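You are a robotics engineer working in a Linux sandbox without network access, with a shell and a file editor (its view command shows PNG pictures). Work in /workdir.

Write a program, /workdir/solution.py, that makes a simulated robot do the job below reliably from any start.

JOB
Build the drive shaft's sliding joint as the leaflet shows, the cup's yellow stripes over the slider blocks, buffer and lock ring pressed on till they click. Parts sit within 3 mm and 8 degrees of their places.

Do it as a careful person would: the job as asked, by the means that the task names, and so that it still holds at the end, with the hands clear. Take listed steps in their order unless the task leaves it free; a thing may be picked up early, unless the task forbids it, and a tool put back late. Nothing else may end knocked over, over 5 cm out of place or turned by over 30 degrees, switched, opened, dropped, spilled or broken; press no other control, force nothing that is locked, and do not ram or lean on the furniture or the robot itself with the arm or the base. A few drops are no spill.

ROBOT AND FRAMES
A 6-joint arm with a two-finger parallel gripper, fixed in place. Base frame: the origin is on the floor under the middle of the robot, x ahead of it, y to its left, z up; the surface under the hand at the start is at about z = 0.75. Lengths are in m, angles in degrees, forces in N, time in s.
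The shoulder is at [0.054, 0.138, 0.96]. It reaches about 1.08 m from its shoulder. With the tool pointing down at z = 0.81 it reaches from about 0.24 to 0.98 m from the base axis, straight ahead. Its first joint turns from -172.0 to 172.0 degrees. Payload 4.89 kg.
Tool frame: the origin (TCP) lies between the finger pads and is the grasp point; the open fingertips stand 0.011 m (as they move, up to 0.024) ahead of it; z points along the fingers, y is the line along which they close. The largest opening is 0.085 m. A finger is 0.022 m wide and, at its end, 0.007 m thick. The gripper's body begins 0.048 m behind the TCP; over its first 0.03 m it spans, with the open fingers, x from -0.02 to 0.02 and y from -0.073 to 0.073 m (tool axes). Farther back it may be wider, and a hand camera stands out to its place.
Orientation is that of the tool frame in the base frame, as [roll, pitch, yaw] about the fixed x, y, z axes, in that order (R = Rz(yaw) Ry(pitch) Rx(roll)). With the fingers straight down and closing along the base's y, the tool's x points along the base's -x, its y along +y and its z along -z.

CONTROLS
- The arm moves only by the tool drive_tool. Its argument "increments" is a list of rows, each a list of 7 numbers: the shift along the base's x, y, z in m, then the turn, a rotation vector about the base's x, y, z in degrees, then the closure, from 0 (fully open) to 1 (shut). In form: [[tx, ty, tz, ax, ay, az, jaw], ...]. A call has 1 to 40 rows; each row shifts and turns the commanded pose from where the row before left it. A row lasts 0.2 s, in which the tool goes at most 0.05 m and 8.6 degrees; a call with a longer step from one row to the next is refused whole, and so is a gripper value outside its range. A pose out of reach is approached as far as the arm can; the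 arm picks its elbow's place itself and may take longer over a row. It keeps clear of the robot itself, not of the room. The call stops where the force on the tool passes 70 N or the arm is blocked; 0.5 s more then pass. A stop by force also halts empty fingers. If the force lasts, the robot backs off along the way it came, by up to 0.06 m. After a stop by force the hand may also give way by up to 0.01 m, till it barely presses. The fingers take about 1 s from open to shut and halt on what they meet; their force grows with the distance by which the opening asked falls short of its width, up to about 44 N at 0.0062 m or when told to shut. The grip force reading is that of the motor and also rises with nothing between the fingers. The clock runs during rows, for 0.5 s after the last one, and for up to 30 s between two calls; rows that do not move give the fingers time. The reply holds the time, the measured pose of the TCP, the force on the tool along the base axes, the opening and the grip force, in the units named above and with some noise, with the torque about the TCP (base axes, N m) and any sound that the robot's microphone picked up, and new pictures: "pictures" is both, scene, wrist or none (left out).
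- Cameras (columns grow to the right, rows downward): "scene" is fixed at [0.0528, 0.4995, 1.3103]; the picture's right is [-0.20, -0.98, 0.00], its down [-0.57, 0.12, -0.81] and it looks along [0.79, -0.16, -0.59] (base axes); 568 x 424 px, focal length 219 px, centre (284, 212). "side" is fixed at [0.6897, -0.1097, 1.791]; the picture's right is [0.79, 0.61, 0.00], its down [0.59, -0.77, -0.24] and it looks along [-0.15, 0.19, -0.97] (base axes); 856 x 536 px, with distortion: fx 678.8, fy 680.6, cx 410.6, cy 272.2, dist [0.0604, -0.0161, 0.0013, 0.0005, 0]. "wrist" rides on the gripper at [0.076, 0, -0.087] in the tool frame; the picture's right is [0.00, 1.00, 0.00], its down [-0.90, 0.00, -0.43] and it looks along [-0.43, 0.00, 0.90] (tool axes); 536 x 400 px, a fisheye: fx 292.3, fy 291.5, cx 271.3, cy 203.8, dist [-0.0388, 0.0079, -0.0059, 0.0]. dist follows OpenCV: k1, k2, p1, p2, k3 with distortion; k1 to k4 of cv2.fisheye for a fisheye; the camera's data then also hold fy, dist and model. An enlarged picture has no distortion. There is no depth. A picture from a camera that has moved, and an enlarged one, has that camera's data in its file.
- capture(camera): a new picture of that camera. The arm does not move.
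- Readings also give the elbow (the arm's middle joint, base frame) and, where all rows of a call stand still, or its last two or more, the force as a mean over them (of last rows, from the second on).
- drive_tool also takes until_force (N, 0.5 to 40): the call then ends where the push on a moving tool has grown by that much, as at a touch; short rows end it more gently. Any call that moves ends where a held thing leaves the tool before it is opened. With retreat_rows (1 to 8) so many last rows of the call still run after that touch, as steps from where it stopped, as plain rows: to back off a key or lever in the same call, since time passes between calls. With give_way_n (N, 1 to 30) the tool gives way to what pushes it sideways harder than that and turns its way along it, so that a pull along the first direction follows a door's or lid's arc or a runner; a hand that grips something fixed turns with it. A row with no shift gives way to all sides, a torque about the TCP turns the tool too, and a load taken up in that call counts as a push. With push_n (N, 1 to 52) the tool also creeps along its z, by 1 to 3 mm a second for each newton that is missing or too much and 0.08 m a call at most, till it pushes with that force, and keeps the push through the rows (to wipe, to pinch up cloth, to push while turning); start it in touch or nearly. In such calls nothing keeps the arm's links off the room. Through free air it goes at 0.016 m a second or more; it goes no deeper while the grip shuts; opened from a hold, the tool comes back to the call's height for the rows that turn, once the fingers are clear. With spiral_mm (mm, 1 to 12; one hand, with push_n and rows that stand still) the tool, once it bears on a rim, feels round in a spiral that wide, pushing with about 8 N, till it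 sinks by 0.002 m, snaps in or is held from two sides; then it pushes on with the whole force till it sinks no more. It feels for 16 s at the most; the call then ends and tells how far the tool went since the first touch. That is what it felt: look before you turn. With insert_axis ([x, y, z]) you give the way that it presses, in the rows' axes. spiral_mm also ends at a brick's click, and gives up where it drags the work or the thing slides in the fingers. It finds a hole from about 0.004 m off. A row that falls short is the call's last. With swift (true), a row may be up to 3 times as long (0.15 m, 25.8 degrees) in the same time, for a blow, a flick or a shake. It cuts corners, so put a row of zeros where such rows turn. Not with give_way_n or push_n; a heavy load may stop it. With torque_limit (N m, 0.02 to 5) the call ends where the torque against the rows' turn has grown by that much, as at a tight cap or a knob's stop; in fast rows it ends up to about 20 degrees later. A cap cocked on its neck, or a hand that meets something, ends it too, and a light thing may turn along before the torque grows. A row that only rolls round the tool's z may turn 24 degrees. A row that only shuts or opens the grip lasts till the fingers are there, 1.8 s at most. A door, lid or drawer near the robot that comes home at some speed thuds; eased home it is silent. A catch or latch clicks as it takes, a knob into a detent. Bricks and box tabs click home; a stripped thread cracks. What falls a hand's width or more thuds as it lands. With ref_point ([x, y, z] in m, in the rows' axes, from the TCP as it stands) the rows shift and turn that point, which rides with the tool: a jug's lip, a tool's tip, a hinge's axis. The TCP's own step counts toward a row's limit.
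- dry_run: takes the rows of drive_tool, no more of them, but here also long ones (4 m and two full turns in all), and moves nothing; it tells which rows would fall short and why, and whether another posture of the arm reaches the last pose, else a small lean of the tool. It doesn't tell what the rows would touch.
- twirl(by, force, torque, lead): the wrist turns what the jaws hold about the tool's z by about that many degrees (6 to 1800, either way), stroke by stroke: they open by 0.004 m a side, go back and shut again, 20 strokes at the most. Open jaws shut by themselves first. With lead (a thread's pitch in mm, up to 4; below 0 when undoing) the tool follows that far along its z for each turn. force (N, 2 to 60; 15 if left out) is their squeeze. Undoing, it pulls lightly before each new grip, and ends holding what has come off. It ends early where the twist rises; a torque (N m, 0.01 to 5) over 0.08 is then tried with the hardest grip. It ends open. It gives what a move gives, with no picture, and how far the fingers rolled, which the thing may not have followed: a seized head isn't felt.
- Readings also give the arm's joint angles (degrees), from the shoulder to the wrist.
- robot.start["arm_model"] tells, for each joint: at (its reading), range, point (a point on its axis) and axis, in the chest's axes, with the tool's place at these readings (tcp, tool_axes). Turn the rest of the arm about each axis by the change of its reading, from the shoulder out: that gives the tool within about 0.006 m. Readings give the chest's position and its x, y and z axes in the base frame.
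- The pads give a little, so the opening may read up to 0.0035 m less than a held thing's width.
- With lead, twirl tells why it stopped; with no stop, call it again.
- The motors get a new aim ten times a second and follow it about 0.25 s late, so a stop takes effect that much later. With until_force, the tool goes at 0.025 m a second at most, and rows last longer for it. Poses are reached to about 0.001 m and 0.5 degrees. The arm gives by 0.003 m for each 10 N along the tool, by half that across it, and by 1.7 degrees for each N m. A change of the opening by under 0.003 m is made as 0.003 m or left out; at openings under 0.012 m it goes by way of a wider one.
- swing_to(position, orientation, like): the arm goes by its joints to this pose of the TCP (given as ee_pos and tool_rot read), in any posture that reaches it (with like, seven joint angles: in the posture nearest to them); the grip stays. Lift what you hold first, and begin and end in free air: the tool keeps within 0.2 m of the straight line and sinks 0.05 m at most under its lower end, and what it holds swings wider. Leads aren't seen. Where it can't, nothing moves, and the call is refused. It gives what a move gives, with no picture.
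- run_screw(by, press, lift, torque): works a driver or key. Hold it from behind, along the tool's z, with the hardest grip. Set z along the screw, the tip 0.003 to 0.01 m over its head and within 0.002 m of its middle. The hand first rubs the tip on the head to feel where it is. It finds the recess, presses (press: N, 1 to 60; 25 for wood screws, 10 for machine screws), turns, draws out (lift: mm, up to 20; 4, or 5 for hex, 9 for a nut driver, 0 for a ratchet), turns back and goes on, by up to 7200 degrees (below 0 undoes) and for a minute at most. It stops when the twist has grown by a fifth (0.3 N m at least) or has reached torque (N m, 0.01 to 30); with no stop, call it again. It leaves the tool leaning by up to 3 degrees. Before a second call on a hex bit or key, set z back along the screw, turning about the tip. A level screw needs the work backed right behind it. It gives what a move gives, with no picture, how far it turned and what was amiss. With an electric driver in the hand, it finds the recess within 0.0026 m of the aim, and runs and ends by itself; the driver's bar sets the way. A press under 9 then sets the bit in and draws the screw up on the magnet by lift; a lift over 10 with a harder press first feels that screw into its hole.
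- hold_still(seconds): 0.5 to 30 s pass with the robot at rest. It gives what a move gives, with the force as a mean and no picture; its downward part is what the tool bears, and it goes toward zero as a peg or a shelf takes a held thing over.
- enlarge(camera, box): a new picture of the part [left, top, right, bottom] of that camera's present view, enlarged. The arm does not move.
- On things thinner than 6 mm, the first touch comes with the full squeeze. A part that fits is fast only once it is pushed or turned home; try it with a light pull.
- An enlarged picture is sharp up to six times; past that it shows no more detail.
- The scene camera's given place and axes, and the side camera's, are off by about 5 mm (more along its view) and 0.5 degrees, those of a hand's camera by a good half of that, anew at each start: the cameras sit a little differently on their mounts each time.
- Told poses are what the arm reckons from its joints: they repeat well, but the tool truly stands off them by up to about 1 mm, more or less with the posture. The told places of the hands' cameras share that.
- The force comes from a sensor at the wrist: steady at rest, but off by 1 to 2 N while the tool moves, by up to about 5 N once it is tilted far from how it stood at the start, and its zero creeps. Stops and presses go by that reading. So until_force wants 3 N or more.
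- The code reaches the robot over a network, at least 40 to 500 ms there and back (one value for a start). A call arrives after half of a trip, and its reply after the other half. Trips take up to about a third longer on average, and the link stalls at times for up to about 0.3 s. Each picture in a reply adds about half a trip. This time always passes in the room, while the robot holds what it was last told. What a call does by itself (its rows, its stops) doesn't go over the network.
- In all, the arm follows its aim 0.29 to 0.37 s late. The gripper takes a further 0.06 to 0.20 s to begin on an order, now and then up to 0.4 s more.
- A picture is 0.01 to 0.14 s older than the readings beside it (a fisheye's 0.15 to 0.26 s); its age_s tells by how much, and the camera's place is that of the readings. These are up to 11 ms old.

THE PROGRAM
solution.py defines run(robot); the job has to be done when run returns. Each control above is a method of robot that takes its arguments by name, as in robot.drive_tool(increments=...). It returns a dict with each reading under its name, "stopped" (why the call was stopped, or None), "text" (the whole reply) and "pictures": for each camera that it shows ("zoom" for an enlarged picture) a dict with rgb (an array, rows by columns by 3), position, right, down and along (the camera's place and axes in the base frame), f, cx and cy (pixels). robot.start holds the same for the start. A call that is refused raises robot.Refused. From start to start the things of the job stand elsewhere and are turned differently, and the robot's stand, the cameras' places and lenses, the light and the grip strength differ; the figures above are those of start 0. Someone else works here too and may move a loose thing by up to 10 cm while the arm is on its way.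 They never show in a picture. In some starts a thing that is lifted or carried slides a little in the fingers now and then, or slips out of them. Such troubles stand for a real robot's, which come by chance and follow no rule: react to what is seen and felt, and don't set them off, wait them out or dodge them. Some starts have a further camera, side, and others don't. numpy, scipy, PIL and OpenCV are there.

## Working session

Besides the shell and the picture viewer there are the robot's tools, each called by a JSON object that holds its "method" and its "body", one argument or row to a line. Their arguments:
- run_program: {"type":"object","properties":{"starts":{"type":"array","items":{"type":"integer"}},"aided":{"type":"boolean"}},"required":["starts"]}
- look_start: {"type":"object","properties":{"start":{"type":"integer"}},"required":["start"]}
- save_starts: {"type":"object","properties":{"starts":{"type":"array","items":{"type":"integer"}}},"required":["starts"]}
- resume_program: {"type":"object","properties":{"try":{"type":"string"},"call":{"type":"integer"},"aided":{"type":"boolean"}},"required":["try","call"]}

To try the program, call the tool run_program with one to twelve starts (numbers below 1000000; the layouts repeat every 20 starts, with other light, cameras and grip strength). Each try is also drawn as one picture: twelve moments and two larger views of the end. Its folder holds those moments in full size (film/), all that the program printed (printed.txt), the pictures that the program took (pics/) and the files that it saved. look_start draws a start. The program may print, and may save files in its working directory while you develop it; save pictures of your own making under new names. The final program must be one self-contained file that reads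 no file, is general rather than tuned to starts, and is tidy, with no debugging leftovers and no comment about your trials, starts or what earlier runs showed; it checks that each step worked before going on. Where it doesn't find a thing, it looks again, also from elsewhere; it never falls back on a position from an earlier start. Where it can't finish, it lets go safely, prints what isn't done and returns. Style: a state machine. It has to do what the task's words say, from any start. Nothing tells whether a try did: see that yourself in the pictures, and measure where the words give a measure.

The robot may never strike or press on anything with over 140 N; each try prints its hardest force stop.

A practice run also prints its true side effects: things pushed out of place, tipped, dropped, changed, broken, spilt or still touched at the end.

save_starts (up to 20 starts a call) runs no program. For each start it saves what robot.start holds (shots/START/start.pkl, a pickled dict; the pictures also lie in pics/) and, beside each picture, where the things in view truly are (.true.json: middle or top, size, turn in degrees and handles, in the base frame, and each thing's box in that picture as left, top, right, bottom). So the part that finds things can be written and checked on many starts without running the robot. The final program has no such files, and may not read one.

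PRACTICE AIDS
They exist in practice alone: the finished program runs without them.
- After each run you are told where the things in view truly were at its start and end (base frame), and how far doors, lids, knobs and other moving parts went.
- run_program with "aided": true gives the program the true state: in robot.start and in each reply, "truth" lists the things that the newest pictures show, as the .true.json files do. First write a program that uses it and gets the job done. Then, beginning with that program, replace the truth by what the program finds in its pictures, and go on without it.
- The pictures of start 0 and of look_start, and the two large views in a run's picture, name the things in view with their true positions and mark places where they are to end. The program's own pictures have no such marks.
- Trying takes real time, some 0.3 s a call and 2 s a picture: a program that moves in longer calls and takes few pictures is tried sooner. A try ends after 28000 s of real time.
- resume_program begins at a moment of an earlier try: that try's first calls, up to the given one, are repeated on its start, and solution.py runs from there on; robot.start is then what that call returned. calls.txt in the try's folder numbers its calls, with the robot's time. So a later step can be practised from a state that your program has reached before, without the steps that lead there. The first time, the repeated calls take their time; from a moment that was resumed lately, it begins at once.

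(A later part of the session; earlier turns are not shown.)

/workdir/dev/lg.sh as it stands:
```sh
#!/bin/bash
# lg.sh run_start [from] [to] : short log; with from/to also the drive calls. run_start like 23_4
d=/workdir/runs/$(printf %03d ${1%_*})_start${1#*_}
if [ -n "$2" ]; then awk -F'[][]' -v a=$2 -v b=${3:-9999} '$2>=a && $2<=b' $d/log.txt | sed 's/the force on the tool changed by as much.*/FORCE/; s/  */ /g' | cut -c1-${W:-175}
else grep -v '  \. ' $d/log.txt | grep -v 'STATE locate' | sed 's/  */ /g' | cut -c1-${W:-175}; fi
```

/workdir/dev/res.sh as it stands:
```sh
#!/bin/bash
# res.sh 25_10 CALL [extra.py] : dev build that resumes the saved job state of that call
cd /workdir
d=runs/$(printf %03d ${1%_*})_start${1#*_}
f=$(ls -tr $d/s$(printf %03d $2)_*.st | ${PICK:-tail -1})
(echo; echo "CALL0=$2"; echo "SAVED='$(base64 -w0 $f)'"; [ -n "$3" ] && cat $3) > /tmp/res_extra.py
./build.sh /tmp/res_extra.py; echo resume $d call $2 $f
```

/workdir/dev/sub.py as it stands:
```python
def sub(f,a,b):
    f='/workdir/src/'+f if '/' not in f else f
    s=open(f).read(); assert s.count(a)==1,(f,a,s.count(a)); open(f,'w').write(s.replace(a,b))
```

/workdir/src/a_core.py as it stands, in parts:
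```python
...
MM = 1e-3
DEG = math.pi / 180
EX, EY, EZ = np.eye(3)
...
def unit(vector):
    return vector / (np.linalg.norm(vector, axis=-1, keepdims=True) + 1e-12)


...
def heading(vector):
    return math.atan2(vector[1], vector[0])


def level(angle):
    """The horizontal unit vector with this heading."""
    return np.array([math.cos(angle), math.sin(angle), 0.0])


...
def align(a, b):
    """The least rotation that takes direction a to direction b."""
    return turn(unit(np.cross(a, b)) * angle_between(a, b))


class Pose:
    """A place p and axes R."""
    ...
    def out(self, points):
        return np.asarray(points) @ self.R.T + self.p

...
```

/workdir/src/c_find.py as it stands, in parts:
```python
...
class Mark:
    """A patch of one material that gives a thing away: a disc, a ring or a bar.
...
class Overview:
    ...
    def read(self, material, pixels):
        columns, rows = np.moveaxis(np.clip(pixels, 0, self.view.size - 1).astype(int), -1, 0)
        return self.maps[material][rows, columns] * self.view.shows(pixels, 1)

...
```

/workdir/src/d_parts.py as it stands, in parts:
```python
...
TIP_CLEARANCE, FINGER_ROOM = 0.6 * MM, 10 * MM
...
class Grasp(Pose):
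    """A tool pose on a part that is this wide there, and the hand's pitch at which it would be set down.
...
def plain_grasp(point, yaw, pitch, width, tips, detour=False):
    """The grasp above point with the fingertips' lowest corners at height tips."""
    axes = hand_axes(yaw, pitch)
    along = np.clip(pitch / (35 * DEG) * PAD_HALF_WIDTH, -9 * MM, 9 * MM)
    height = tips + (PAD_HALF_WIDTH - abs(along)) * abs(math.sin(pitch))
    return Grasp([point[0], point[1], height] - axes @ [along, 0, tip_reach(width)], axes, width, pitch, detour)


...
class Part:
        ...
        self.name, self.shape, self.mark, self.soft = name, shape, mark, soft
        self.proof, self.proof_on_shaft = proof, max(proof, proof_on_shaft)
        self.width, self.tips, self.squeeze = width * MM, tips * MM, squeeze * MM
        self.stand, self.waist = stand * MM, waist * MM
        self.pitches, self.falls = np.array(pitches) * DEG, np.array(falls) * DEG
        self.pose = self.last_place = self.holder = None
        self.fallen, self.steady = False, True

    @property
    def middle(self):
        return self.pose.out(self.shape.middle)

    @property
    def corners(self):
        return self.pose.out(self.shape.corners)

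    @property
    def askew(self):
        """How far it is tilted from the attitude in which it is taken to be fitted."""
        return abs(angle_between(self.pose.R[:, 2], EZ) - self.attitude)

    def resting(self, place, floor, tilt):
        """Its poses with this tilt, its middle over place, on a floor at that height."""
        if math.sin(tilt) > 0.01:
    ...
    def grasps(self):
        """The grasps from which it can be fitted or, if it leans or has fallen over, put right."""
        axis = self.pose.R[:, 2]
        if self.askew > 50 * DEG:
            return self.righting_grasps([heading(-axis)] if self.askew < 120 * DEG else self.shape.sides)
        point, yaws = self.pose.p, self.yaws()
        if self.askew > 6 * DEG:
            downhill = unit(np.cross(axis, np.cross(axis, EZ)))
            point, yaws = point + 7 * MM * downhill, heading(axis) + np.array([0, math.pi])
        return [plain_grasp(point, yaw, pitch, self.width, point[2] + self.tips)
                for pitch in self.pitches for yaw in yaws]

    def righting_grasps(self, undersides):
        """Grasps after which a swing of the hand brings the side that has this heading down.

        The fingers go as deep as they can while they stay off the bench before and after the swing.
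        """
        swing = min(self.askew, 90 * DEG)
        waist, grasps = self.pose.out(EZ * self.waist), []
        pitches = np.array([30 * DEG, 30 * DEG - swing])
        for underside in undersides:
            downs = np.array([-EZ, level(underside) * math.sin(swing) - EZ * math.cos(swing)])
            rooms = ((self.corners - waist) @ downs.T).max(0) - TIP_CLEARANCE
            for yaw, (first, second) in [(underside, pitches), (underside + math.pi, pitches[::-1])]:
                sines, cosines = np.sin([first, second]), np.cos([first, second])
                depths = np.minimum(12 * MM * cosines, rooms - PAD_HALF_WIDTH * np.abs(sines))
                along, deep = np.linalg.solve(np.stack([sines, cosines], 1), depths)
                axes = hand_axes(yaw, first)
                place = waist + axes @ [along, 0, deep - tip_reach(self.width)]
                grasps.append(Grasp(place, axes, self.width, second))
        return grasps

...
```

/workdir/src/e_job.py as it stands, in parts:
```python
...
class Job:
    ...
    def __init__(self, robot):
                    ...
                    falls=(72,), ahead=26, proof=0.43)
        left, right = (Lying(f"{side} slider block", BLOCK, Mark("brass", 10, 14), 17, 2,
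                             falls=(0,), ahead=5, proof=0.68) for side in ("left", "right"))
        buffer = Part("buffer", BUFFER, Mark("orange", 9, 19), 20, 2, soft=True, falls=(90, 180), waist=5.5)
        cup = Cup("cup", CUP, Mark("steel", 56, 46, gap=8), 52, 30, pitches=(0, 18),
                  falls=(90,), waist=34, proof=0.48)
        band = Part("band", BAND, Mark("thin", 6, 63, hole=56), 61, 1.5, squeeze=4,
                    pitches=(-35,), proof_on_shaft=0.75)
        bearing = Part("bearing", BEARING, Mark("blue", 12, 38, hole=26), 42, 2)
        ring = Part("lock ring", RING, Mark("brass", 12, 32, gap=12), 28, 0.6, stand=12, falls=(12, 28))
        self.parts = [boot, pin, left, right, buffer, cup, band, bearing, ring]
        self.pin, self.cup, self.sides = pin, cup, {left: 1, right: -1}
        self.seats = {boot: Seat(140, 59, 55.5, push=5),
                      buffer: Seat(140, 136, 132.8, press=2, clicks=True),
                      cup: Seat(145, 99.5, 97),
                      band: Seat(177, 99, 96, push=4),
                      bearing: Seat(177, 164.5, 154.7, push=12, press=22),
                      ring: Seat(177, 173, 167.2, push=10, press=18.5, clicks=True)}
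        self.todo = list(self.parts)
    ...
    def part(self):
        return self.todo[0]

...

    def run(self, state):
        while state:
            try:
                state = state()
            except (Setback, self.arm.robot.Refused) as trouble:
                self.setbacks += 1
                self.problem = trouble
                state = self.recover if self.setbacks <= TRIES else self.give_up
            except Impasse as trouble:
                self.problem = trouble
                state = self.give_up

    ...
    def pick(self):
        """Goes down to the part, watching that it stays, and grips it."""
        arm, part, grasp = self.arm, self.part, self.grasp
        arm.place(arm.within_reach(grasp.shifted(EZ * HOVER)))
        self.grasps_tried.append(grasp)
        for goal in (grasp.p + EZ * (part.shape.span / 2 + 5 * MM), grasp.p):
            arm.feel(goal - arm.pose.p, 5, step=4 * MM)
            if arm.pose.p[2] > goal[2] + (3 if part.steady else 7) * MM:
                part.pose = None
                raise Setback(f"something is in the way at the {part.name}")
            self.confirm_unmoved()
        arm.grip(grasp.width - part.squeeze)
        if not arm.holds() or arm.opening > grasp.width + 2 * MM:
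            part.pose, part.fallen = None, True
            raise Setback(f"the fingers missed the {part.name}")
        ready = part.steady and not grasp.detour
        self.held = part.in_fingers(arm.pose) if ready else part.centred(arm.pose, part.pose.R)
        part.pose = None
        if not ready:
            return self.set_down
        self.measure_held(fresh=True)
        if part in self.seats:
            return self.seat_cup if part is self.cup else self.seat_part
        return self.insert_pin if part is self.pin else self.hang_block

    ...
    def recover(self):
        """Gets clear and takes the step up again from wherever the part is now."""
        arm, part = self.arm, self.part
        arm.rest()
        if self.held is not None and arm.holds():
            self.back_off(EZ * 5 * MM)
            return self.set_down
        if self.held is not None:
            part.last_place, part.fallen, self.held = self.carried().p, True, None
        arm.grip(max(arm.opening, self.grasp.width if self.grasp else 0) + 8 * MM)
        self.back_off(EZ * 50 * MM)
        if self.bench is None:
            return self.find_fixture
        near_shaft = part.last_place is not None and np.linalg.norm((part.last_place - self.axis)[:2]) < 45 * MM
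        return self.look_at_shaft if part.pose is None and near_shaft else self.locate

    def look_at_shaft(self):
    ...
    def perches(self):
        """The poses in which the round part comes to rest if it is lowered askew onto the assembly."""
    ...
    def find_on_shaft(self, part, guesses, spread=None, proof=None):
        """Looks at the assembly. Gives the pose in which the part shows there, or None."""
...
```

```bash
cd /workdir && W=190 dev/lg.sh 41_72 667 999 | grep -v ' fit ' | grep -v 'shift<place' | grep -E 'STATE (pick|set_down|seat|give)|TROUBLE|feel|grip<pick|!!' | head -90
```

```text
[673] STATE pick lock ring t1275 cpu6
[675] . feel<pick [ 13.6 -80.3 48.4] [179.9, 32.2, -90.2] F [ 1.8 -0.5 1.4] w38.3 g0 
[676] . feel<pick [ 13.4 -80.4 28.9] [179.9, 32.2, -90.2] F [ 1.4 -0.2 1.5] w38.3 g0 
[677] . grip<pick [ 13.6 -80.9 31.1] [179.9, 32.1, -90.2] F [ 1.3 -0.9 4.7] w17.5 g1 
[678] TROUBLE Setback the fingers missed the lock ring
[687] STATE pick lock ring t1309 cpu11
[692] . feel<pick [ 7.7 -79.5 48.4] [179.8, 32.1, -90.1] F [ 2.1 -0.4 1.1] w38.0 g0 
[693] . feel<pick [ 7.8 -79.8 29.6] [179.8, 32.1, -90.1] F [ 1.9 -0.6 1.2] w38.0 g0 
[694] . grip<pick [ 7.3 -80.1 31.8] [179.7, 32.0, -90.1] F [ 1.5 -1.3 3.3] w18.8 g0 !! stopped in row 3: the held thing left the tool; the commanded pose is now the measured one
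[695] . grip<pick [ 7.3 -80.1 31.9] [179.8, 32.0, -90.1] F [ 1.9 -0.8 1.3] w18.8 g0 
[696] TROUBLE Setback the fingers missed the lock ring
[705] STATE pick lock ring t1348 cpu16
[709] . feel<pick [ 0.9 -78.5 48.3] [179.9, 32.1, -89.9] F [ 2.1 -0.6 1.3] w38.3 g0 
[710] . feel<pick [ 1.7 -79. 29.6] [179.9, 32.1, -89.9] F [ 1.8 -0.3 1.8] w38.3 g0 
[711] . grip<pick [ 2.1 -79.7 31.9] [179.9, 32.2, -89.9] F [ 1.9 -0.8 5.2] w18.5 g0 
[712] TROUBLE Setback the fingers missed the lock ring
[721] STATE pick lock ring t1383 cpu20
[723] . feel<pick [ -3.3 -80.3 47.8] [-180.0, 32.2, -90.4] F [ 1.9 -0.2 1.6] w37.6 g0 
[724] . feel<pick [ -3.2 -79.2 29.5] [-180.0, 32.2, -90.4] F [1.8 0.3 1. ] w37.6 g0 
[725] . grip<pick [ -2.2 -80. 30.9] [179.6, 31.8, -90.6] F [ 1.7 -0.8 3.2] w17.5 g0 !! stops so far: 1, the hardest at 70 N | stopped in row 2: the force on the tool passed its limit at 70 N
[726] . grip<pick [ -2.1 -80.2 31.2] [179.6, 31.8, -90.6] F [ 1.8 -0.2 1.2] w17.5 g0 !! stops so far: 1, the hardest at 70 N
[727] . rest<holds<pick [ -2.1 -80.2 31.2] [179.6, 31.8, -90.6] F [ 1.8 -0.2 1.2] w17.5 g0 !! stops so far: 1, the hardest at 70 N
[727] TROUBLE Setback the fingers missed the lock ring
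[728] . rest<recover [ -2.1 -80.2 31.2] [179.6, 31.8, -90.6] F [ 1.8 -0.2 1.2] w17.5 g0 !! stops so far: 1, the hardest at 70 N
[729] . grip<recover [ -2.1 -80.2 31.2] [179.6, 31.8, -90.6] F [ 1.8 -0.2 1.2] w35.6 g0 !! stops so far: 1, the hardest at 70 N
[730] . shift<back_off<recover [ -2.5 -79.9 81.4] [179.6, 31.8, -90.6] F [ 1.9 -0.4 1. ] w35.6 g0 !! stops so far: 1, the hardest at 70 N
[731] . follow<travel<overlook<locate [-27.6 -69.7 333.3] [180.0, -0.1, 179.7] F [ 0.3 -0.9 -0.1] w85.1 g0 !! stops so far: 1, the hardest at 70 N
[733] . follow<travel<search<locate [-65.9 -73.1 232.6] [179.9, -0.1, 176.1] F [ 0.7 -0.6 0.3] w85.1 g0 !! stops so far: 1, the hardest at 70 N
[735] . follow<travel<hover<approach [-18.7 -82.1 88.4] [-179.9, 17.8, -93.3] F [ 1.4 -1.1 1.2] w38.3 g0 !! stops so far: 1, the hardest at 70 N
[736] STATE pick lock ring t1416 cpu25
[737] . follow<move<place<pick [-18.6 -82.1 88.4] [-179.9, 17.8, -89.5] F [ 1.3 -0.6 1.1] w38.3 g0 !! stops so far: 1, the hardest at 70 N
[738] . feel<pick [-18.2 -82.2 48.2] [-179.9, 17.8, -89.5] F [ 1. -0.4 0.5] w38.3 g0 !! stops so far: 1, the hardest at 70 N
[739] . feel<pick [-18.4 -81.6 28. ] [-179.9, 17.8, -89.5] F [1. 0.1 1.2] w38.3 g0 !! stops so far: 1, the hardest at 70 N
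[740] . grip<pick [-18.5 -81.5 27.9] [-179.9, 17.8, -89.5] F [ 1. -0.5 1.2] w17.5 g0 !! stops so far: 1, the hardest at 70 N | stopped in row 3: the held thing left the tool; the commanded p
[741] . grip<pick [-18.4 -81.6 28.1] [-179.9, 17.8, -89.5] F [ 1. -0.5 1. ] w17.5 g0 !! stops so far: 1, the hardest at 70 N
[742] . rest<holds<pick [-18.4 -81.6 28. ] [-179.9, 17.8, -89.5] F [ 1. -0.5 1. ] w17.5 g0 !! stops so far: 1, the hardest at 70 N
[742] TROUBLE Setback the fingers missed the lock ring
[743] . rest<recover [-18.4 -81.6 28. ] [-179.9, 17.8, -89.5] F [ 1. -0.6 1. ] w17.5 g0 !! stops so far: 1, the hardest at 70 N
[744] . grip<recover [-18.4 -81.6 28. ] [-179.9, 17.8, -89.5] F [ 1. -0.5 1. ] w36.3 g0 !! stops so far: 1, the hardest at 70 N
[745] . shift<back_off<recover [-18.5 -81.4 77.3] [-179.9, 17.8, -89.5] F [ 1.1 -0.2 0.7] w36.3 g0 !! stops so far: 1, the hardest at 70 N
[746] . follow<travel<overlook<locate [-42.2 -74.3 333.3] [-179.8, -0.2, 179.8] F [ 0.7 -0.8 0.2] w85.1 g0 !! stops so far: 1, the hardest at 70 N
[748] . follow<travel<search<locate [ 9.6 -262.2 232.7] [-179.7, -0.4, 161.0] F [ 0.4 -0.8 0.1] w85.1 g0 !! stops so far: 1, the hardest at 70 N
[750] . follow<travel<search<locate [-82. 38.8 232.7] [-179.9, -0.1, -173.4] F [ 0.3 -0.7 0.1] w85.1 g0 !! stops so far: 1, the hardest at 70 N
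[752] . follow<travel<search<locate [-63.1 -70.8 232.9] [-179.8, -0.4, 176.0] F [ 0.3 -0.6 0.4] w85.1 g0 !! stops so far: 1, the hardest at 70 N
[754] . follow<travel<search<locate [ -8.1 -259.1 233. ] [-179.9, -0.2, 160.9] F [ 0.3 -1.2 0.6] w85.1 g0 !! stops so far: 1, the hardest at 70 N
[756] . follow<travel<search<locate [ 28. -263.7 232.5] [180.0, -0.2, 161.4] F [ 0.6 -0.5 0.4] w85.1 g0 !! stops so far: 1, the hardest at 70 N
[758] . follow<travel<overlook<survey [-163.7 -319.7 333.9] [-179.9, -0.1, 179.7] F [ 0.5 -0.5 0. ] w85.1 g0 !! stops so far: 1, the hardest at 70 N
[760] . follow<travel<overlook<survey [-163.9 0.2 333.4] [-180.0, -0.1, 179.7] F [ 0.3 -0.5 0.2] w85.1 g0 !! stops so far: 1, the hardest at 70 N
[762] . follow<travel<overlook<survey [-163.2 320.5 333.2] [-180.0, -0.1, 179.7] F [ 0.2 -0.3 0.3] w85.1 g0 !! stops so far: 1, the hardest at 70 N
[764] . follow<travel<overlook<survey [ 16. 320. 333.4] [-180.0, -0.1, 179.7] F [ 0.4 -1. 0.3] w85.1 g0 !! stops so far: 1, the hardest at 70 N
[766] . follow<travel<overlook<survey [ 16.3 -0.3 333.7] [-179.9, -0.1, 179.7] F [ 0.4 -0.9 0.4] w85.1 g0 !! stops so far: 1, the hardest at 70 N
[768] . follow<travel<overlook<survey [ 15.8 -320.6 333.6] [-179.9, -0.1, 179.7] F [ 0.2 -0.7 0.6] w85.1 g0 !! stops so far: 1, the hardest at 70 N
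[770] . follow<travel<overlook<survey [ 110.4 -292. 333.5] [-179.9, -0.1, 179.7] F [ 0.4 -0.3 0.4] w85.1 g0 !! stops so far: 1, the hardest at 70 N
[772] . follow<travel<overlook<survey [155.9 -2.1 333.7] [-180.0, -0.1, 179.7] F [ 0.5 -0.9 0.1] w85.1 g0 !! stops so far: 1, the hardest at 70 N
[774] . follow<travel<overlook<survey [ 93.9 278.1 334.1] [-180.0, -0.1, 179.7] F [ 0.4 -0.6 0.4] w85.1 g0 !! stops so far: 1, the hardest at 70 N
[776] . follow<travel<search<locate [ 12.9 -267.7 233.2] [-179.7, -0.3, 160.8] F [ 0.3 -0.7 0.1] w85.1 g0 !! stops so far: 1, the hardest at 70 N
[778] . follow<travel<search<locate [-53.9 -79. 233.1] [-180.0, 0.0, 175.4] F [ 0.2 -0.6 0.2] w85.1 g0 !! stops so far: 1, the hardest at 70 N
[780] . follow<travel<search<locate [-91.2 253.8 232.9] [-179.8, -0.2, -154.3] F [ 0.6 -0.7 0.5] w85.1 g0 !! stops so far: 1, the hardest at 70 N
[782] . follow<travel<search<locate [ -9. -56.6 233.3] [-179.9, -0.3, 177.4] F [ 0.5 -0.9 0.5] w85.1 g0 !! stops so far: 1, the hardest at 70 N
[784] . follow<travel<search<locate [ 36.6 463.9 232.5] [-179.8, 0.1, -145.5] F [ 0.1 -0.7 0.1] w85.1 g0 !! stops so far: 1, the hardest at 70 N
[786] . follow<travel<search<locate [ -6.1 -264.9 232.8] [-179.9, -0.2, 160.1] F [ 0.3 -0.5 0. ] w85.1 g0 !! stops so far: 1, the hardest at 70 N
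[788] . follow<travel<overlook<survey [-224.8 -200.4 333.8] [-179.9, -0.2, 179.8] F [-0. -0.6 0.3] w85.1 g0 !! stops so far: 1, the hardest at 70 N
[790] . follow<travel<overlook<survey [-225. 120.4 334.3] [-179.9, -0.2, 179.7] F [ 0.4 -0.4 0.1] w85.1 g0 !! stops so far: 1, the hardest at 70 N
[792] . follow<travel<overlook<survey [-223.2 439.7 332.8] [-179.9, -0.2, 179.7] F [ 0.3 -1. 0.3] w85.1 g0 !! stops so far: 1, the hardest at 70 N
[794] . follow<travel<overlook<survey [-44.2 200. 333.1] [-179.9, -0.2, 179.7] F [ 0.3 -0.8 0.2] w85.1 g0 !! stops so far: 1, the hardest at 70 N
[796] . follow<travel<overlook<survey [ -44.3 -120.5 332.9] [-179.9, -0.2, 179.8] F [ 0.4 -0.8 0.2] w85.1 g0 !! stops so far: 1, the hardest at 70 N
[798] . follow<travel<overlook<survey [ -44.5 -441.1 332.6] [-179.9, -0.2, 179.8] F [ 0.3 -0.7 0.3] w85.1 g0 !! stops so far: 1, the hardest at 70 N
[800] . follow<travel<overlook<survey [ 135.7 -200.1 332.7] [-179.9, -0.2, 179.7] F [ 0.3 -0.6 0.6] w85.1 g0 !! stops so far: 1, the hardest at 70 N
[802] . follow<travel<overlook<survey [136.3 119.8 332.8] [-179.9, -0.2, 179.7] F [-0.1 -0.5 0.2] w85.1 g0 !! stops so far: 1, the hardest at 70 N
[804] . follow<travel<overlook<survey [ 41.1 384.5 332.6] [-179.9, -0.2, 179.7] F [-0.1 -0.9 0.5] w85.1 g0 !! stops so far: 1, the hardest at 70 N
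[806] . follow<travel<search<locate [-55.7 -77.4 232.6] [180.0, -0.2, 175.3] F [ 0.2 -0.6 0.4] w85.1 g0 !! stops so far: 1, the hardest at 70 N
[808] . follow<travel<search<locate [ 12.6 -266. 232.2] [-179.8, -0.3, 160.5] F [ 0.3 -0.6 0.9] w85.1 g0 !! stops so far: 1, the hardest at 70 N
[810] . follow<travel<search<locate [-90.1 256.7 232.4] [-179.8, -0.2, -154.4] F [ 0. -0.4 0.1] w85.1 g0 !! stops so far: 1, the hardest at 70 N
[812] . follow<travel<search<locate [-13.1 41. 232.4] [-179.8, -0.3, -174.0] F [ 0.3 -0.7 0.2] w85.1 g0 !! stops so far: 1, the hardest at 70 N
[814] . follow<travel<search<locate [-85.4 -88.3 231.9] [-179.8, -0.3, 174.1] F [ 0.1 -0.8 0.2] w85.1 g0 !! stops so far: 1, the hardest at 70 N
[816] . follow<travel<search<locate [ -7.8 -262.1 232.3] [-179.9, -0.2, 160.5] F [ 0.1 -0.6 0.3] w85.1 g0 !! stops so far: 1, the hardest at 70 N
[818] . follow<travel<find_on_shaft<look_for_perch [-41.9 -0.7 263.3] [180.0, 19.8, 179.6] F [ 0.7 -0.5 1.3] w85.1 g0 !! stops so far: 1, the hardest at 70 N
[820] . follow<travel<hover<carry_on [ 10.7 0.4 260.9] [179.8, 17.9, 179.5] F [ 0.8 -1. 1.6] w38.3 g0 !! stops so far: 1, the hardest at 70 N
[820] STATE pick lock ring t1639 cpu79
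[821] . follow<move<place<pick [ 10.7 0.4 260.9] [179.8, 17.9, 179.5] F [ 0.8 -1. 1.5] w38.3 g0 !! stops so far: 1, the hardest at 70 N
[825] . feel<pick [ 10.6 1.6 220.6] [179.8, 17.9, 179.5] F [ 0.3 -1. 1.8] w38.3 g0 !! stops so far: 1, the hardest at 70 N
[826] . feel<pick [ 11. 0.9 201.5] [179.8, 17.9, 179.5] F [ 0.7 -0.4 1.4] w38.3 g0 !! stops so far: 1, the hardest at 70 N
[827] . grip<pick [ 11. 0.9 201.5] [179.8, 17.9, 179.5] F [ 0.5 -0.4 1.4] w17.5 g0 !! stops so far: 1, the hardest at 70 N
[828] . rest<holds<pick [ 11. 0.9 201.5] [179.8, 17.9, 179.5] F [ 0.5 -0.4 1.4] w17.5 g0 !! stops so far: 1, the hardest at 70 N
[828] TROUBLE Setback the fingers missed the lock ring
[829] . rest<recover [ 11. 0.9 201.5] [179.8, 17.9, 179.5] F [ 0.6 -0.4 1.4] w17.5 g0 !! stops so far: 1, the hardest at 70 N
[830] . grip<recover [ 11. 0.9 201.5] [179.8, 17.9, 179.5] F [ 0.6 -0.4 1.4] w36.3 g0 !! stops so far: 1, the hardest at 70 N
[831] . shift<back_off<recover [ 11. 0.9 251.4] [179.8, 17.9, 179.5] F [ 0.4 -0.6 0.9] w36.3 g0 !! stops so far: 1, the hardest at 70 N
[832] . follow<travel<overlook<locate [-43. -74.1 332.9] [-179.8, 0.0, 179.7] F [-0. -0.5 0. ] w85.1 g0 !! stops so far: 1, the hardest at 70 N
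[834] . follow<travel<search<locate [ 10.1 -261.9 232.1] [-179.7, -0.1, 161.0] F [ 0.5 -0.9 0.1] w85.1 g0 !! stops so far: 1, the hardest at 70 N
```

View /workdir/runs/041_start72/film.png

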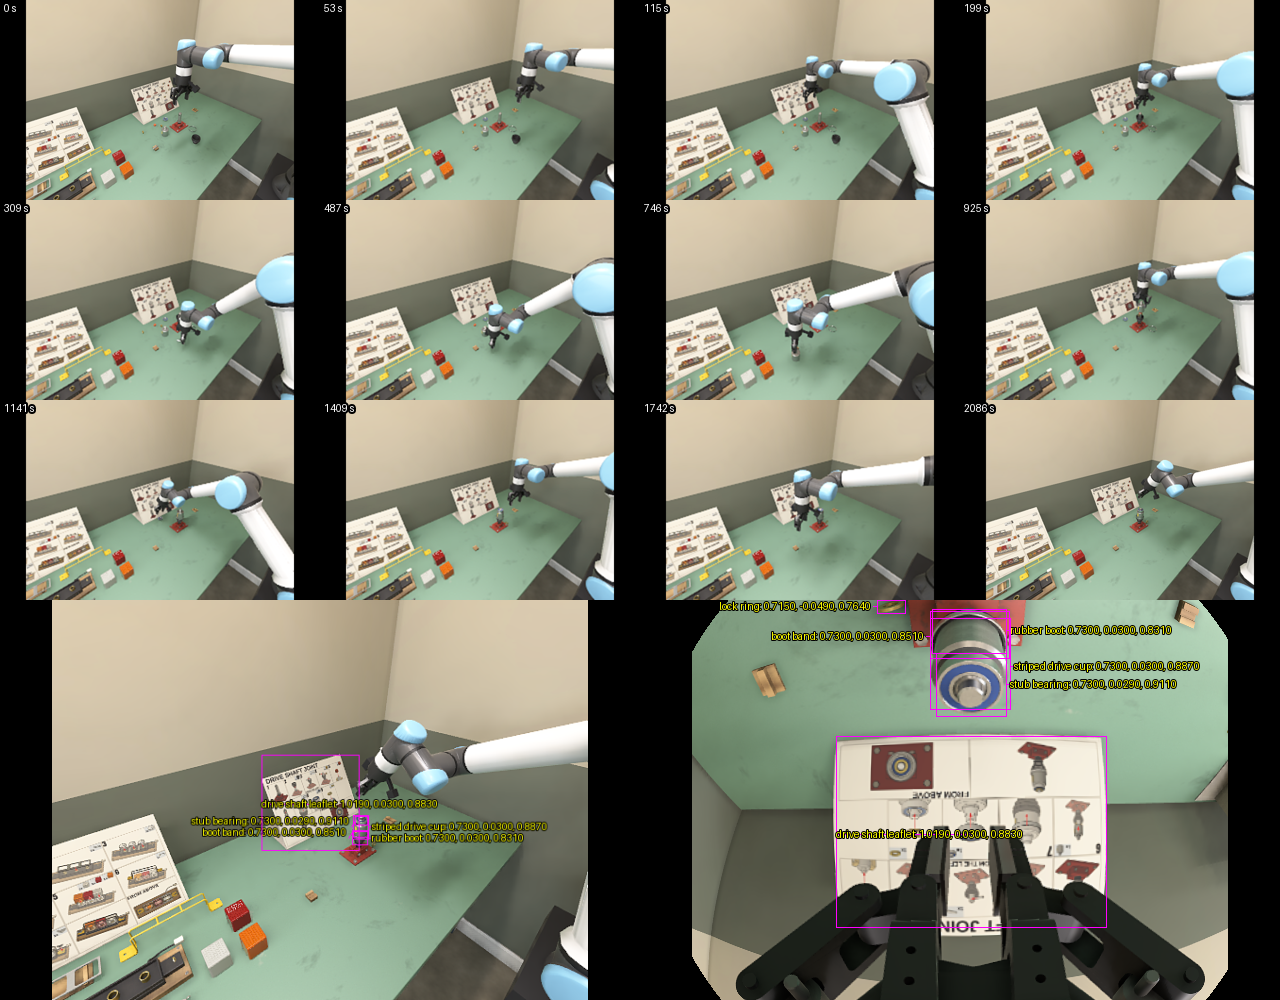

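```bash
cd /workdir && grep -h "TRUTH" runs/03[3-9]_*/log.txt | grep -o "('ring', \[[^]]*\], [-0-9.]*, [0-9]*)" | awk '{print $NF}' | sort | uniq -c; grep -h "TRUTH" runs/03[3-9]_*/log.txt | grep -o "('bearing', \[[^]]*\], [-0-9.]*, [0-9]*)" | awk '{print $NF}' | sort | uniq -c; grep -h "TRUTH" runs/03[3-9]_*/log.txt | grep -o "('band', \[[^]]*\], [-0-9.]*, [0-9]*)" | awk '{print $NF}' | sort | uniq -c
cat > /tmp/ed.py <<'E'
exec(open('/workdir/dev/sub.py').read())
sub('d_parts.py','''        point, yaws = self.pose.p, self.yaws()
        if self.askew > 6 * DEG:
            downhill = unit(np.cross(axis, np.cross(axis, EZ)))
            point, yaws = point + 7 * MM * downhill, heading(axis) + np.array([0, math.pi])
        return [plain_grasp(point, yaw, pitch, self.width, point[2] + self.tips)
                for pitch in self.pitches for yaw in yaws]
''','''        foot, yaws = Pose(self.pose.p), self.yaws()
        if self.askew > 6 * DEG:
            foot = Pose(foot.p, align(EZ, axis)) @ Pose(3 * MM * level(heading(axis)))
            yaws = heading(axis) + np.array([0, math.pi])
        grasps = [plain_grasp((0, 0), yaw, pitch, self.width, self.tips) for pitch in self.pitches for yaw in yaws]
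        return [Grasp(foot.out(grasp.p), foot.R @ grasp.R, self.width, grasp.release_pitch) for grasp in grasps]
''')
sub('d_parts.py','''            rooms = ((self.corners - waist) @ downs.T).max(0) - TIP_CLEARANCE
''','''            rooms = np.maximum(((self.corners - waist) @ downs.T).max(0) - TIP_CLEARANCE, [0, 5 * MM])
''')
sub('e_job.py','''Mark("blue", 12, 38, hole=26), 42, 2)''','''Mark("blue", 12, 38, hole=26), 42, 2, falls=(14, 90), waist=6)''')
sub('e_job.py','''28, 0.6, stand=12, falls=(12, 28))''','''28, 0.6, stand=12,
                    falls=(12, 28, 90), waist=2)''')
sub('e_job.py','''        near_shaft = part.last_place is not None and np.linalg.norm((part.last_place - self.axis)[:2]) < 45 * MM
        return self.look_at_shaft if part.pose is None and near_shaft else self.locate
''','''        return self.look_at_shaft if part.pose is None and self.left_at_shaft else self.locate
''')
sub('e_job.py','''        if part in self.seats:
            part.pose = self.find_on_shaft(part, self.perches()''','''        if part in self.seats and self.left_at_shaft:
            part.pose = self.find_on_shaft(part, self.perches()''')
sub('e_job.py','''    def run(self, state):
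''','''    @property
    def left_at_shaft(self):
        """Whether the part was near the shaft when it was last seen or held."""
        place = self.part.last_place
        return place is not None and np.linalg.norm((place - self.axis)[:2]) < 45 * MM

    def run(self, state):
''')
E
python3 /tmp/ed.py && dev/res.sh 38_72 666
```

```text
     37 0)
     67 0)
      5 1)
      3 180)
    106 0)
      8 180)
resume runs/038_start72 call 666 runs/038_start72/s666_locate.st
```

{"method": "resume_program", "body": {
  "try": "038_start72",
  "call": 666,
  "aided": true
}}

```text
start 72: the program ran to its end; ended at 1690 s after 172 calls; force stops 0; side effects: none; picture: runs/042_start72/film.png
truly, at the start (base frame, m): rubber boot middle [0.546, 0.06, 0.775], turned 97.0 degrees; cross pin middle [0.68, 0.307, 0.765], turned -89.0 degrees; slider block middle [0.852, 0.292, 0.758], turned 75.0 degrees; slider block middle [0.816, 0.141, 0.758], turned -83.0 degrees; striped drive cup middle [0.737, 0.174, 0.79], turned -103.0 degrees; boot band middle [0.639, -0.028, 0.754], turned -85.0 degrees; stub bearing middle [0.859, 0.06, 0.756], turned -154.0 degrees; end buffer middle [0.861, 0.173, 0.756], turned 81.0 degrees; lock ring middle [0.785, -0.25, 0.764], turned -90.0 degrees
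truly, at the end (base frame, m): rubber boot middle [0.73, 0.03, 0.83], turned 86.0 degrees; cross pin middle [0.73, 0.03, 0.871], turned 92.0 degrees; slider block middle [0.73, 0.014, 0.87], turned -89.0 degrees; slider block middle [0.729, 0.046, 0.87], turned 91.0 degrees; striped drive cup middle [0.729, 0.031, 0.887], turned -89.0 degrees; boot band middle [0.73, 0.03, 0.851], turned -74.0 degrees; stub bearing middle [0.728, 0.031, 0.911], turned 96.0 degrees; end buffer middle [0.73, 0.03, 0.889], turned 142.0 degrees; lock ring middle [0.728, 0.031, 0.92], turned -19.0 degrees; drive shaft leaflet middle [1.019, 0.03, 0.883], turned -90.0 degrees
Stopped: the lock ring is not where it was. Not fitted: lock ring.
```

```bash
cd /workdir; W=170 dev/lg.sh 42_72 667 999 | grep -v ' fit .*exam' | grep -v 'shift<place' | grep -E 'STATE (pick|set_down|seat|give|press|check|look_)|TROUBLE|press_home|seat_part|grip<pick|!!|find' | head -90
```

```text
[673] STATE pick lock ring t1277 cpu9
[678] . grip<pick [ 14.1 -84.6 30.7] [179.8, 39.9, -90.2] F [ 2. -1.9 4.5] w18.2 g1 
[679] TROUBLE Setback the fingers missed the lock ring
[688] STATE pick lock ring t1316 cpu19
[692] . grip<pick [ 14.1 -83.8 29.4] [179.8, 42.8, -90.5] F [ 2.3 -1.3 4.1] w18.2 g0 
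[693] TROUBLE Setback the fingers missed the lock ring
[702] STATE pick lock ring t1354 cpu29
[707] . grip<pick [ 14. -82.9 28.5] [179.6, 45.3, -90.5] F [ 1.7 -1.7 3.8] w17.5 g0 
[708] TROUBLE Setback the fingers missed the lock ring
[717] STATE pick lock ring t1393 cpu38
[721] . grip<pick [ 19.1 -81.5 27. ] [179.5, 45.4, -90.6] F [ 2.3 -0.6 1.9] w27.7 g37 
[721] STATE set_down lock ring t1407 cpu38
[724] . feel<advance<set_down [ -65.5 -131.5 26. ] [179.8, 18.1, 179.9] F [ 0.5 -0.7 1.8] w27.7 g37 !! stopped in row 9: FORCE
[735] STATE pick lock ring t1437 cpu42
[744] . grip<pick [ -61. -131.1 24.6] [179.9, -0.1, 169.7] F [ 0.3 -0.4 0.7] w28.1 g32 
[745] STATE seat_part lock ring t1451 cpu42
[746] . follow<travel<seat_part [ 0.9 -1.6 214. ] [179.8, -0.2, 179.9] F [ 0.5 -1.3 0.3] w28.1 g32 
[748] . follow<move<place<seat_part [ 0.8 -1.8 206.5] [179.8, -0.2, 179.9] F [ 0.4 -0.6 0.2] w28.1 g31 
[752] . rest<advance<lower<seat_part [ 0.4 -0.9 205.3] [179.8, -0.2, 179.9] F [ 0.4 -0.7 0.2] w28.1 g32 
[753] . feel<advance<lower<seat_part [ 0.5 -1. 199.6] [179.8, -0.2, 179.9] F [ 0.4 -0.9 -0.6] w28.1 g32 !! stopped in row 6: FORCE
[754] . shift<advance<lower<seat_part [ 0.6 -0.8 198.5] [179.8, -0.2, 179.9] F [-0. -0.9 -0.2] w28.1 g32 
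[755] . feel<advance<lower<seat_part [ 0.5 -0.9 191.8] [179.8, -0.2, 179.9] F [-0.2 -0.2 0.8] w28.1 g32 !! stopped in row 5: FORCE
[756] . shift<advance<lower<seat_part [ 0.5 -0.8 191.8] [179.8, -0.2, 179.9] F [-0. -0.6 3. ] w28.1 g31 
[757] . shift<advance<lower<seat_part [ 0.4 -0.9 191.7] [179.7, -0.1, 179.9] F [-0.9 -0.2 9.5] w28.1 g32 
[758] . shift<advance<lower<seat_part [ 0.4 -0.9 191.7] [179.7, -0.1, 179.9] F [-1.4 -0.3 11.6] w28.1 g32 
[759] . shift<unload<let_go<seat_part [ 0.3 -1. 191.7] [179.7, -0.1, 179.9] F [2. 1.2 3.7] w28.1 g31 
[760] . grip<let_go<seat_part [ -0.2 -1.7 190.9] [179.7, -0.1, 179.9] F [ 0.8 -0.5 1.1] w37.0 g0 
[761] . shift<back_off<let_go<seat_part [ -0.3 -1.5 210.6] [179.7, -0.1, 179.9] F [ 0.3 -0.6 0.2] w37.0 g0 
[761] STATE press_home lock ring t1481 cpu43
[762] . follow<travel<press_home [ 1. -1.7 215. ] [179.7, 0.0, -117.9] F [ 0.6 -0.8 0.3] w37.0 g0 
[763] . grip<press_home [ 1. -1.7 215. ] [179.7, 0.0, -117.9] F [ 0.5 -0.8 0.3] w18.8 g0 
[764] . follow<move<place<press_home [ 0.8 -1.6 205.3] [179.7, 0.0, -117.9] F [ 0.4 -0.9 0.2] w18.8 g0 
[766] . rest<advance<lower<press_home [ 0.9 -0.2 205.2] [179.7, 0.0, -117.9] F [ 0.2 -1. 0.4] w18.8 g0 
[767] . feel<advance<lower<press_home [ 0.9 0.2 195.5] [179.7, 0.0, -117.9] F [ 0.7 -0.9 0.9] w18.8 g0 !! stopped in row 7: FORCE
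[768] . shift<advance<lower<press_home [ 0.9 0.2 195.5] [179.7, 0.0, -117.9] F [ 0.5 -0.8 2.9] w18.8 g0 
[769] . shift<advance<lower<press_home [ 1. 0.2 195.4] [179.7, 0.0, -117.9] F [-0.7 -0.7 9.1] w18.8 g0 
[770] . shift<advance<lower<press_home [ 1. 0.2 195.4] [179.8, 0.0, -117.9] F [-1.8 -0.5 15.2] w18.8 g1 
[771] . shift<advance<lower<press_home [ 0.8 0.2 195.4] [-180.0, 0.2, -117.9] F [ 0.1 0.4 21.1] w18.8 g1 
[772] . shift<advance<lower<press_home [ 0.9 0.1 195.3] [-180.0, 0.2, -117.9] F [-0.6 0.3 27. ] w19.1 g2 
[773] . shift<advance<lower<press_home [ 0.9 0.1 195.3] [-179.9, 0.2, -117.9] F [-0.8 0.5 30.7] w19.1 g2 
[774] . shift<advance<lower<press_home [ 0.4 0.5 195.2] [-179.7, 0.1, -117.8] F [-4. 0.8 36.4] w19.5 g18 
[775] . shift<advance<lower<press_home [ -0.3 0.6 195.5] [-179.8, 0.1, -117.8] F [-4.3 1.7 42.9] w18.2 g5 
[776] . shift<advance<lower<press_home [ -0.7 0.7 195.4] [-179.4, 0.2, -117.8] F [-1.3 -0.1 49.5] w18.2 g5 
[777] . shift<advance<lower<press_home [ -0.5 0.6 195.4] [-179.5, 0.2, -117.8] F [-3.9 1.2 55.7] w18.2 g4 
[778] . shift<advance<lower<press_home [ -0.8 0.7 195.4] [-179.3, 0.2, -117.8] F [-2.6 0. 57.7] w18.5 g7 
[779] . shift<advance<lower<press_home [ -1.5 1.2 195. ] [-178.7, 0.1, -117.8] F [-1.8 -1. 57.4] w19.5 g13 
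[780] . shift<advance<lower<press_home [ -0.8 0.7 195.2] [-179.0, 0.2, -117.8] F [-1.4 -0.9 60.9] w18.2 g8 
[781] . shift<unload<press_home [ -1. 0.7 195.4] [-179.2, 0.2, -117.7] F [10.3 -1.9 20.1] w18.2 g8 
[782] . shift<press_home [ -4.7 1.6 210.9] [-179.8, 0.0, -117.7] F [ 0.2 -0.7 0.1] w18.8 g0 !! stopped in row 3: the held thing left the tool; the commanded pose is now t
[782] STATE check lock ring t1521 cpu43
[783] . follow<travel<find_on_shaft<check [-41.9 0.1 254.1] [179.9, 20.1, 180.0] F [ 1. -0.6 1.2] w85.1 g0 
[784] fit o141_ring_find q 0.43 p [730.9 31. 916.5] moved [-0.2 1.5 -2.6] rot [ 0.1 -0.1 -0. ] err [2.9, -0.0, -3.5] yaw -19 tilt 178
[784] TROUBLE Setback the lock ring is not in its place
[787] STATE look_at_shaft lock ring t1529 cpu43
[788] . follow<travel<find_on_shaft<look_at_shaft [-41.7 0.1 257.4] [179.9, 20.1, 180.0] F [ 0.8 -0.4 1.9] w85.1 g0 
[789] fit o142_ring_find q 0.47 p [730.4 30.9 920.5] moved [-0.7 1.4 1.4] rot [ 0. -0.4 0. ] err [2.4, -0.1, 0.5] yaw -19 tilt 178
[797] TROUBLE Setback the lock ring is not where it was
[808] TROUBLE Setback the lock ring is not where it was
[819] STATE pick lock ring t1634 cpu87
[826] . grip<pick [-42.1 56.6 43.5] [-179.9, 17.7, 89.9] F [-0.8 -0.7 -0.5] w0.0 g30 
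[826] TROUBLE Setback the fingers missed the lock ring
[837] TROUBLE Setback the lock ring is not where it was
[837] STATE give_up lock ring t1683 cpu102
```

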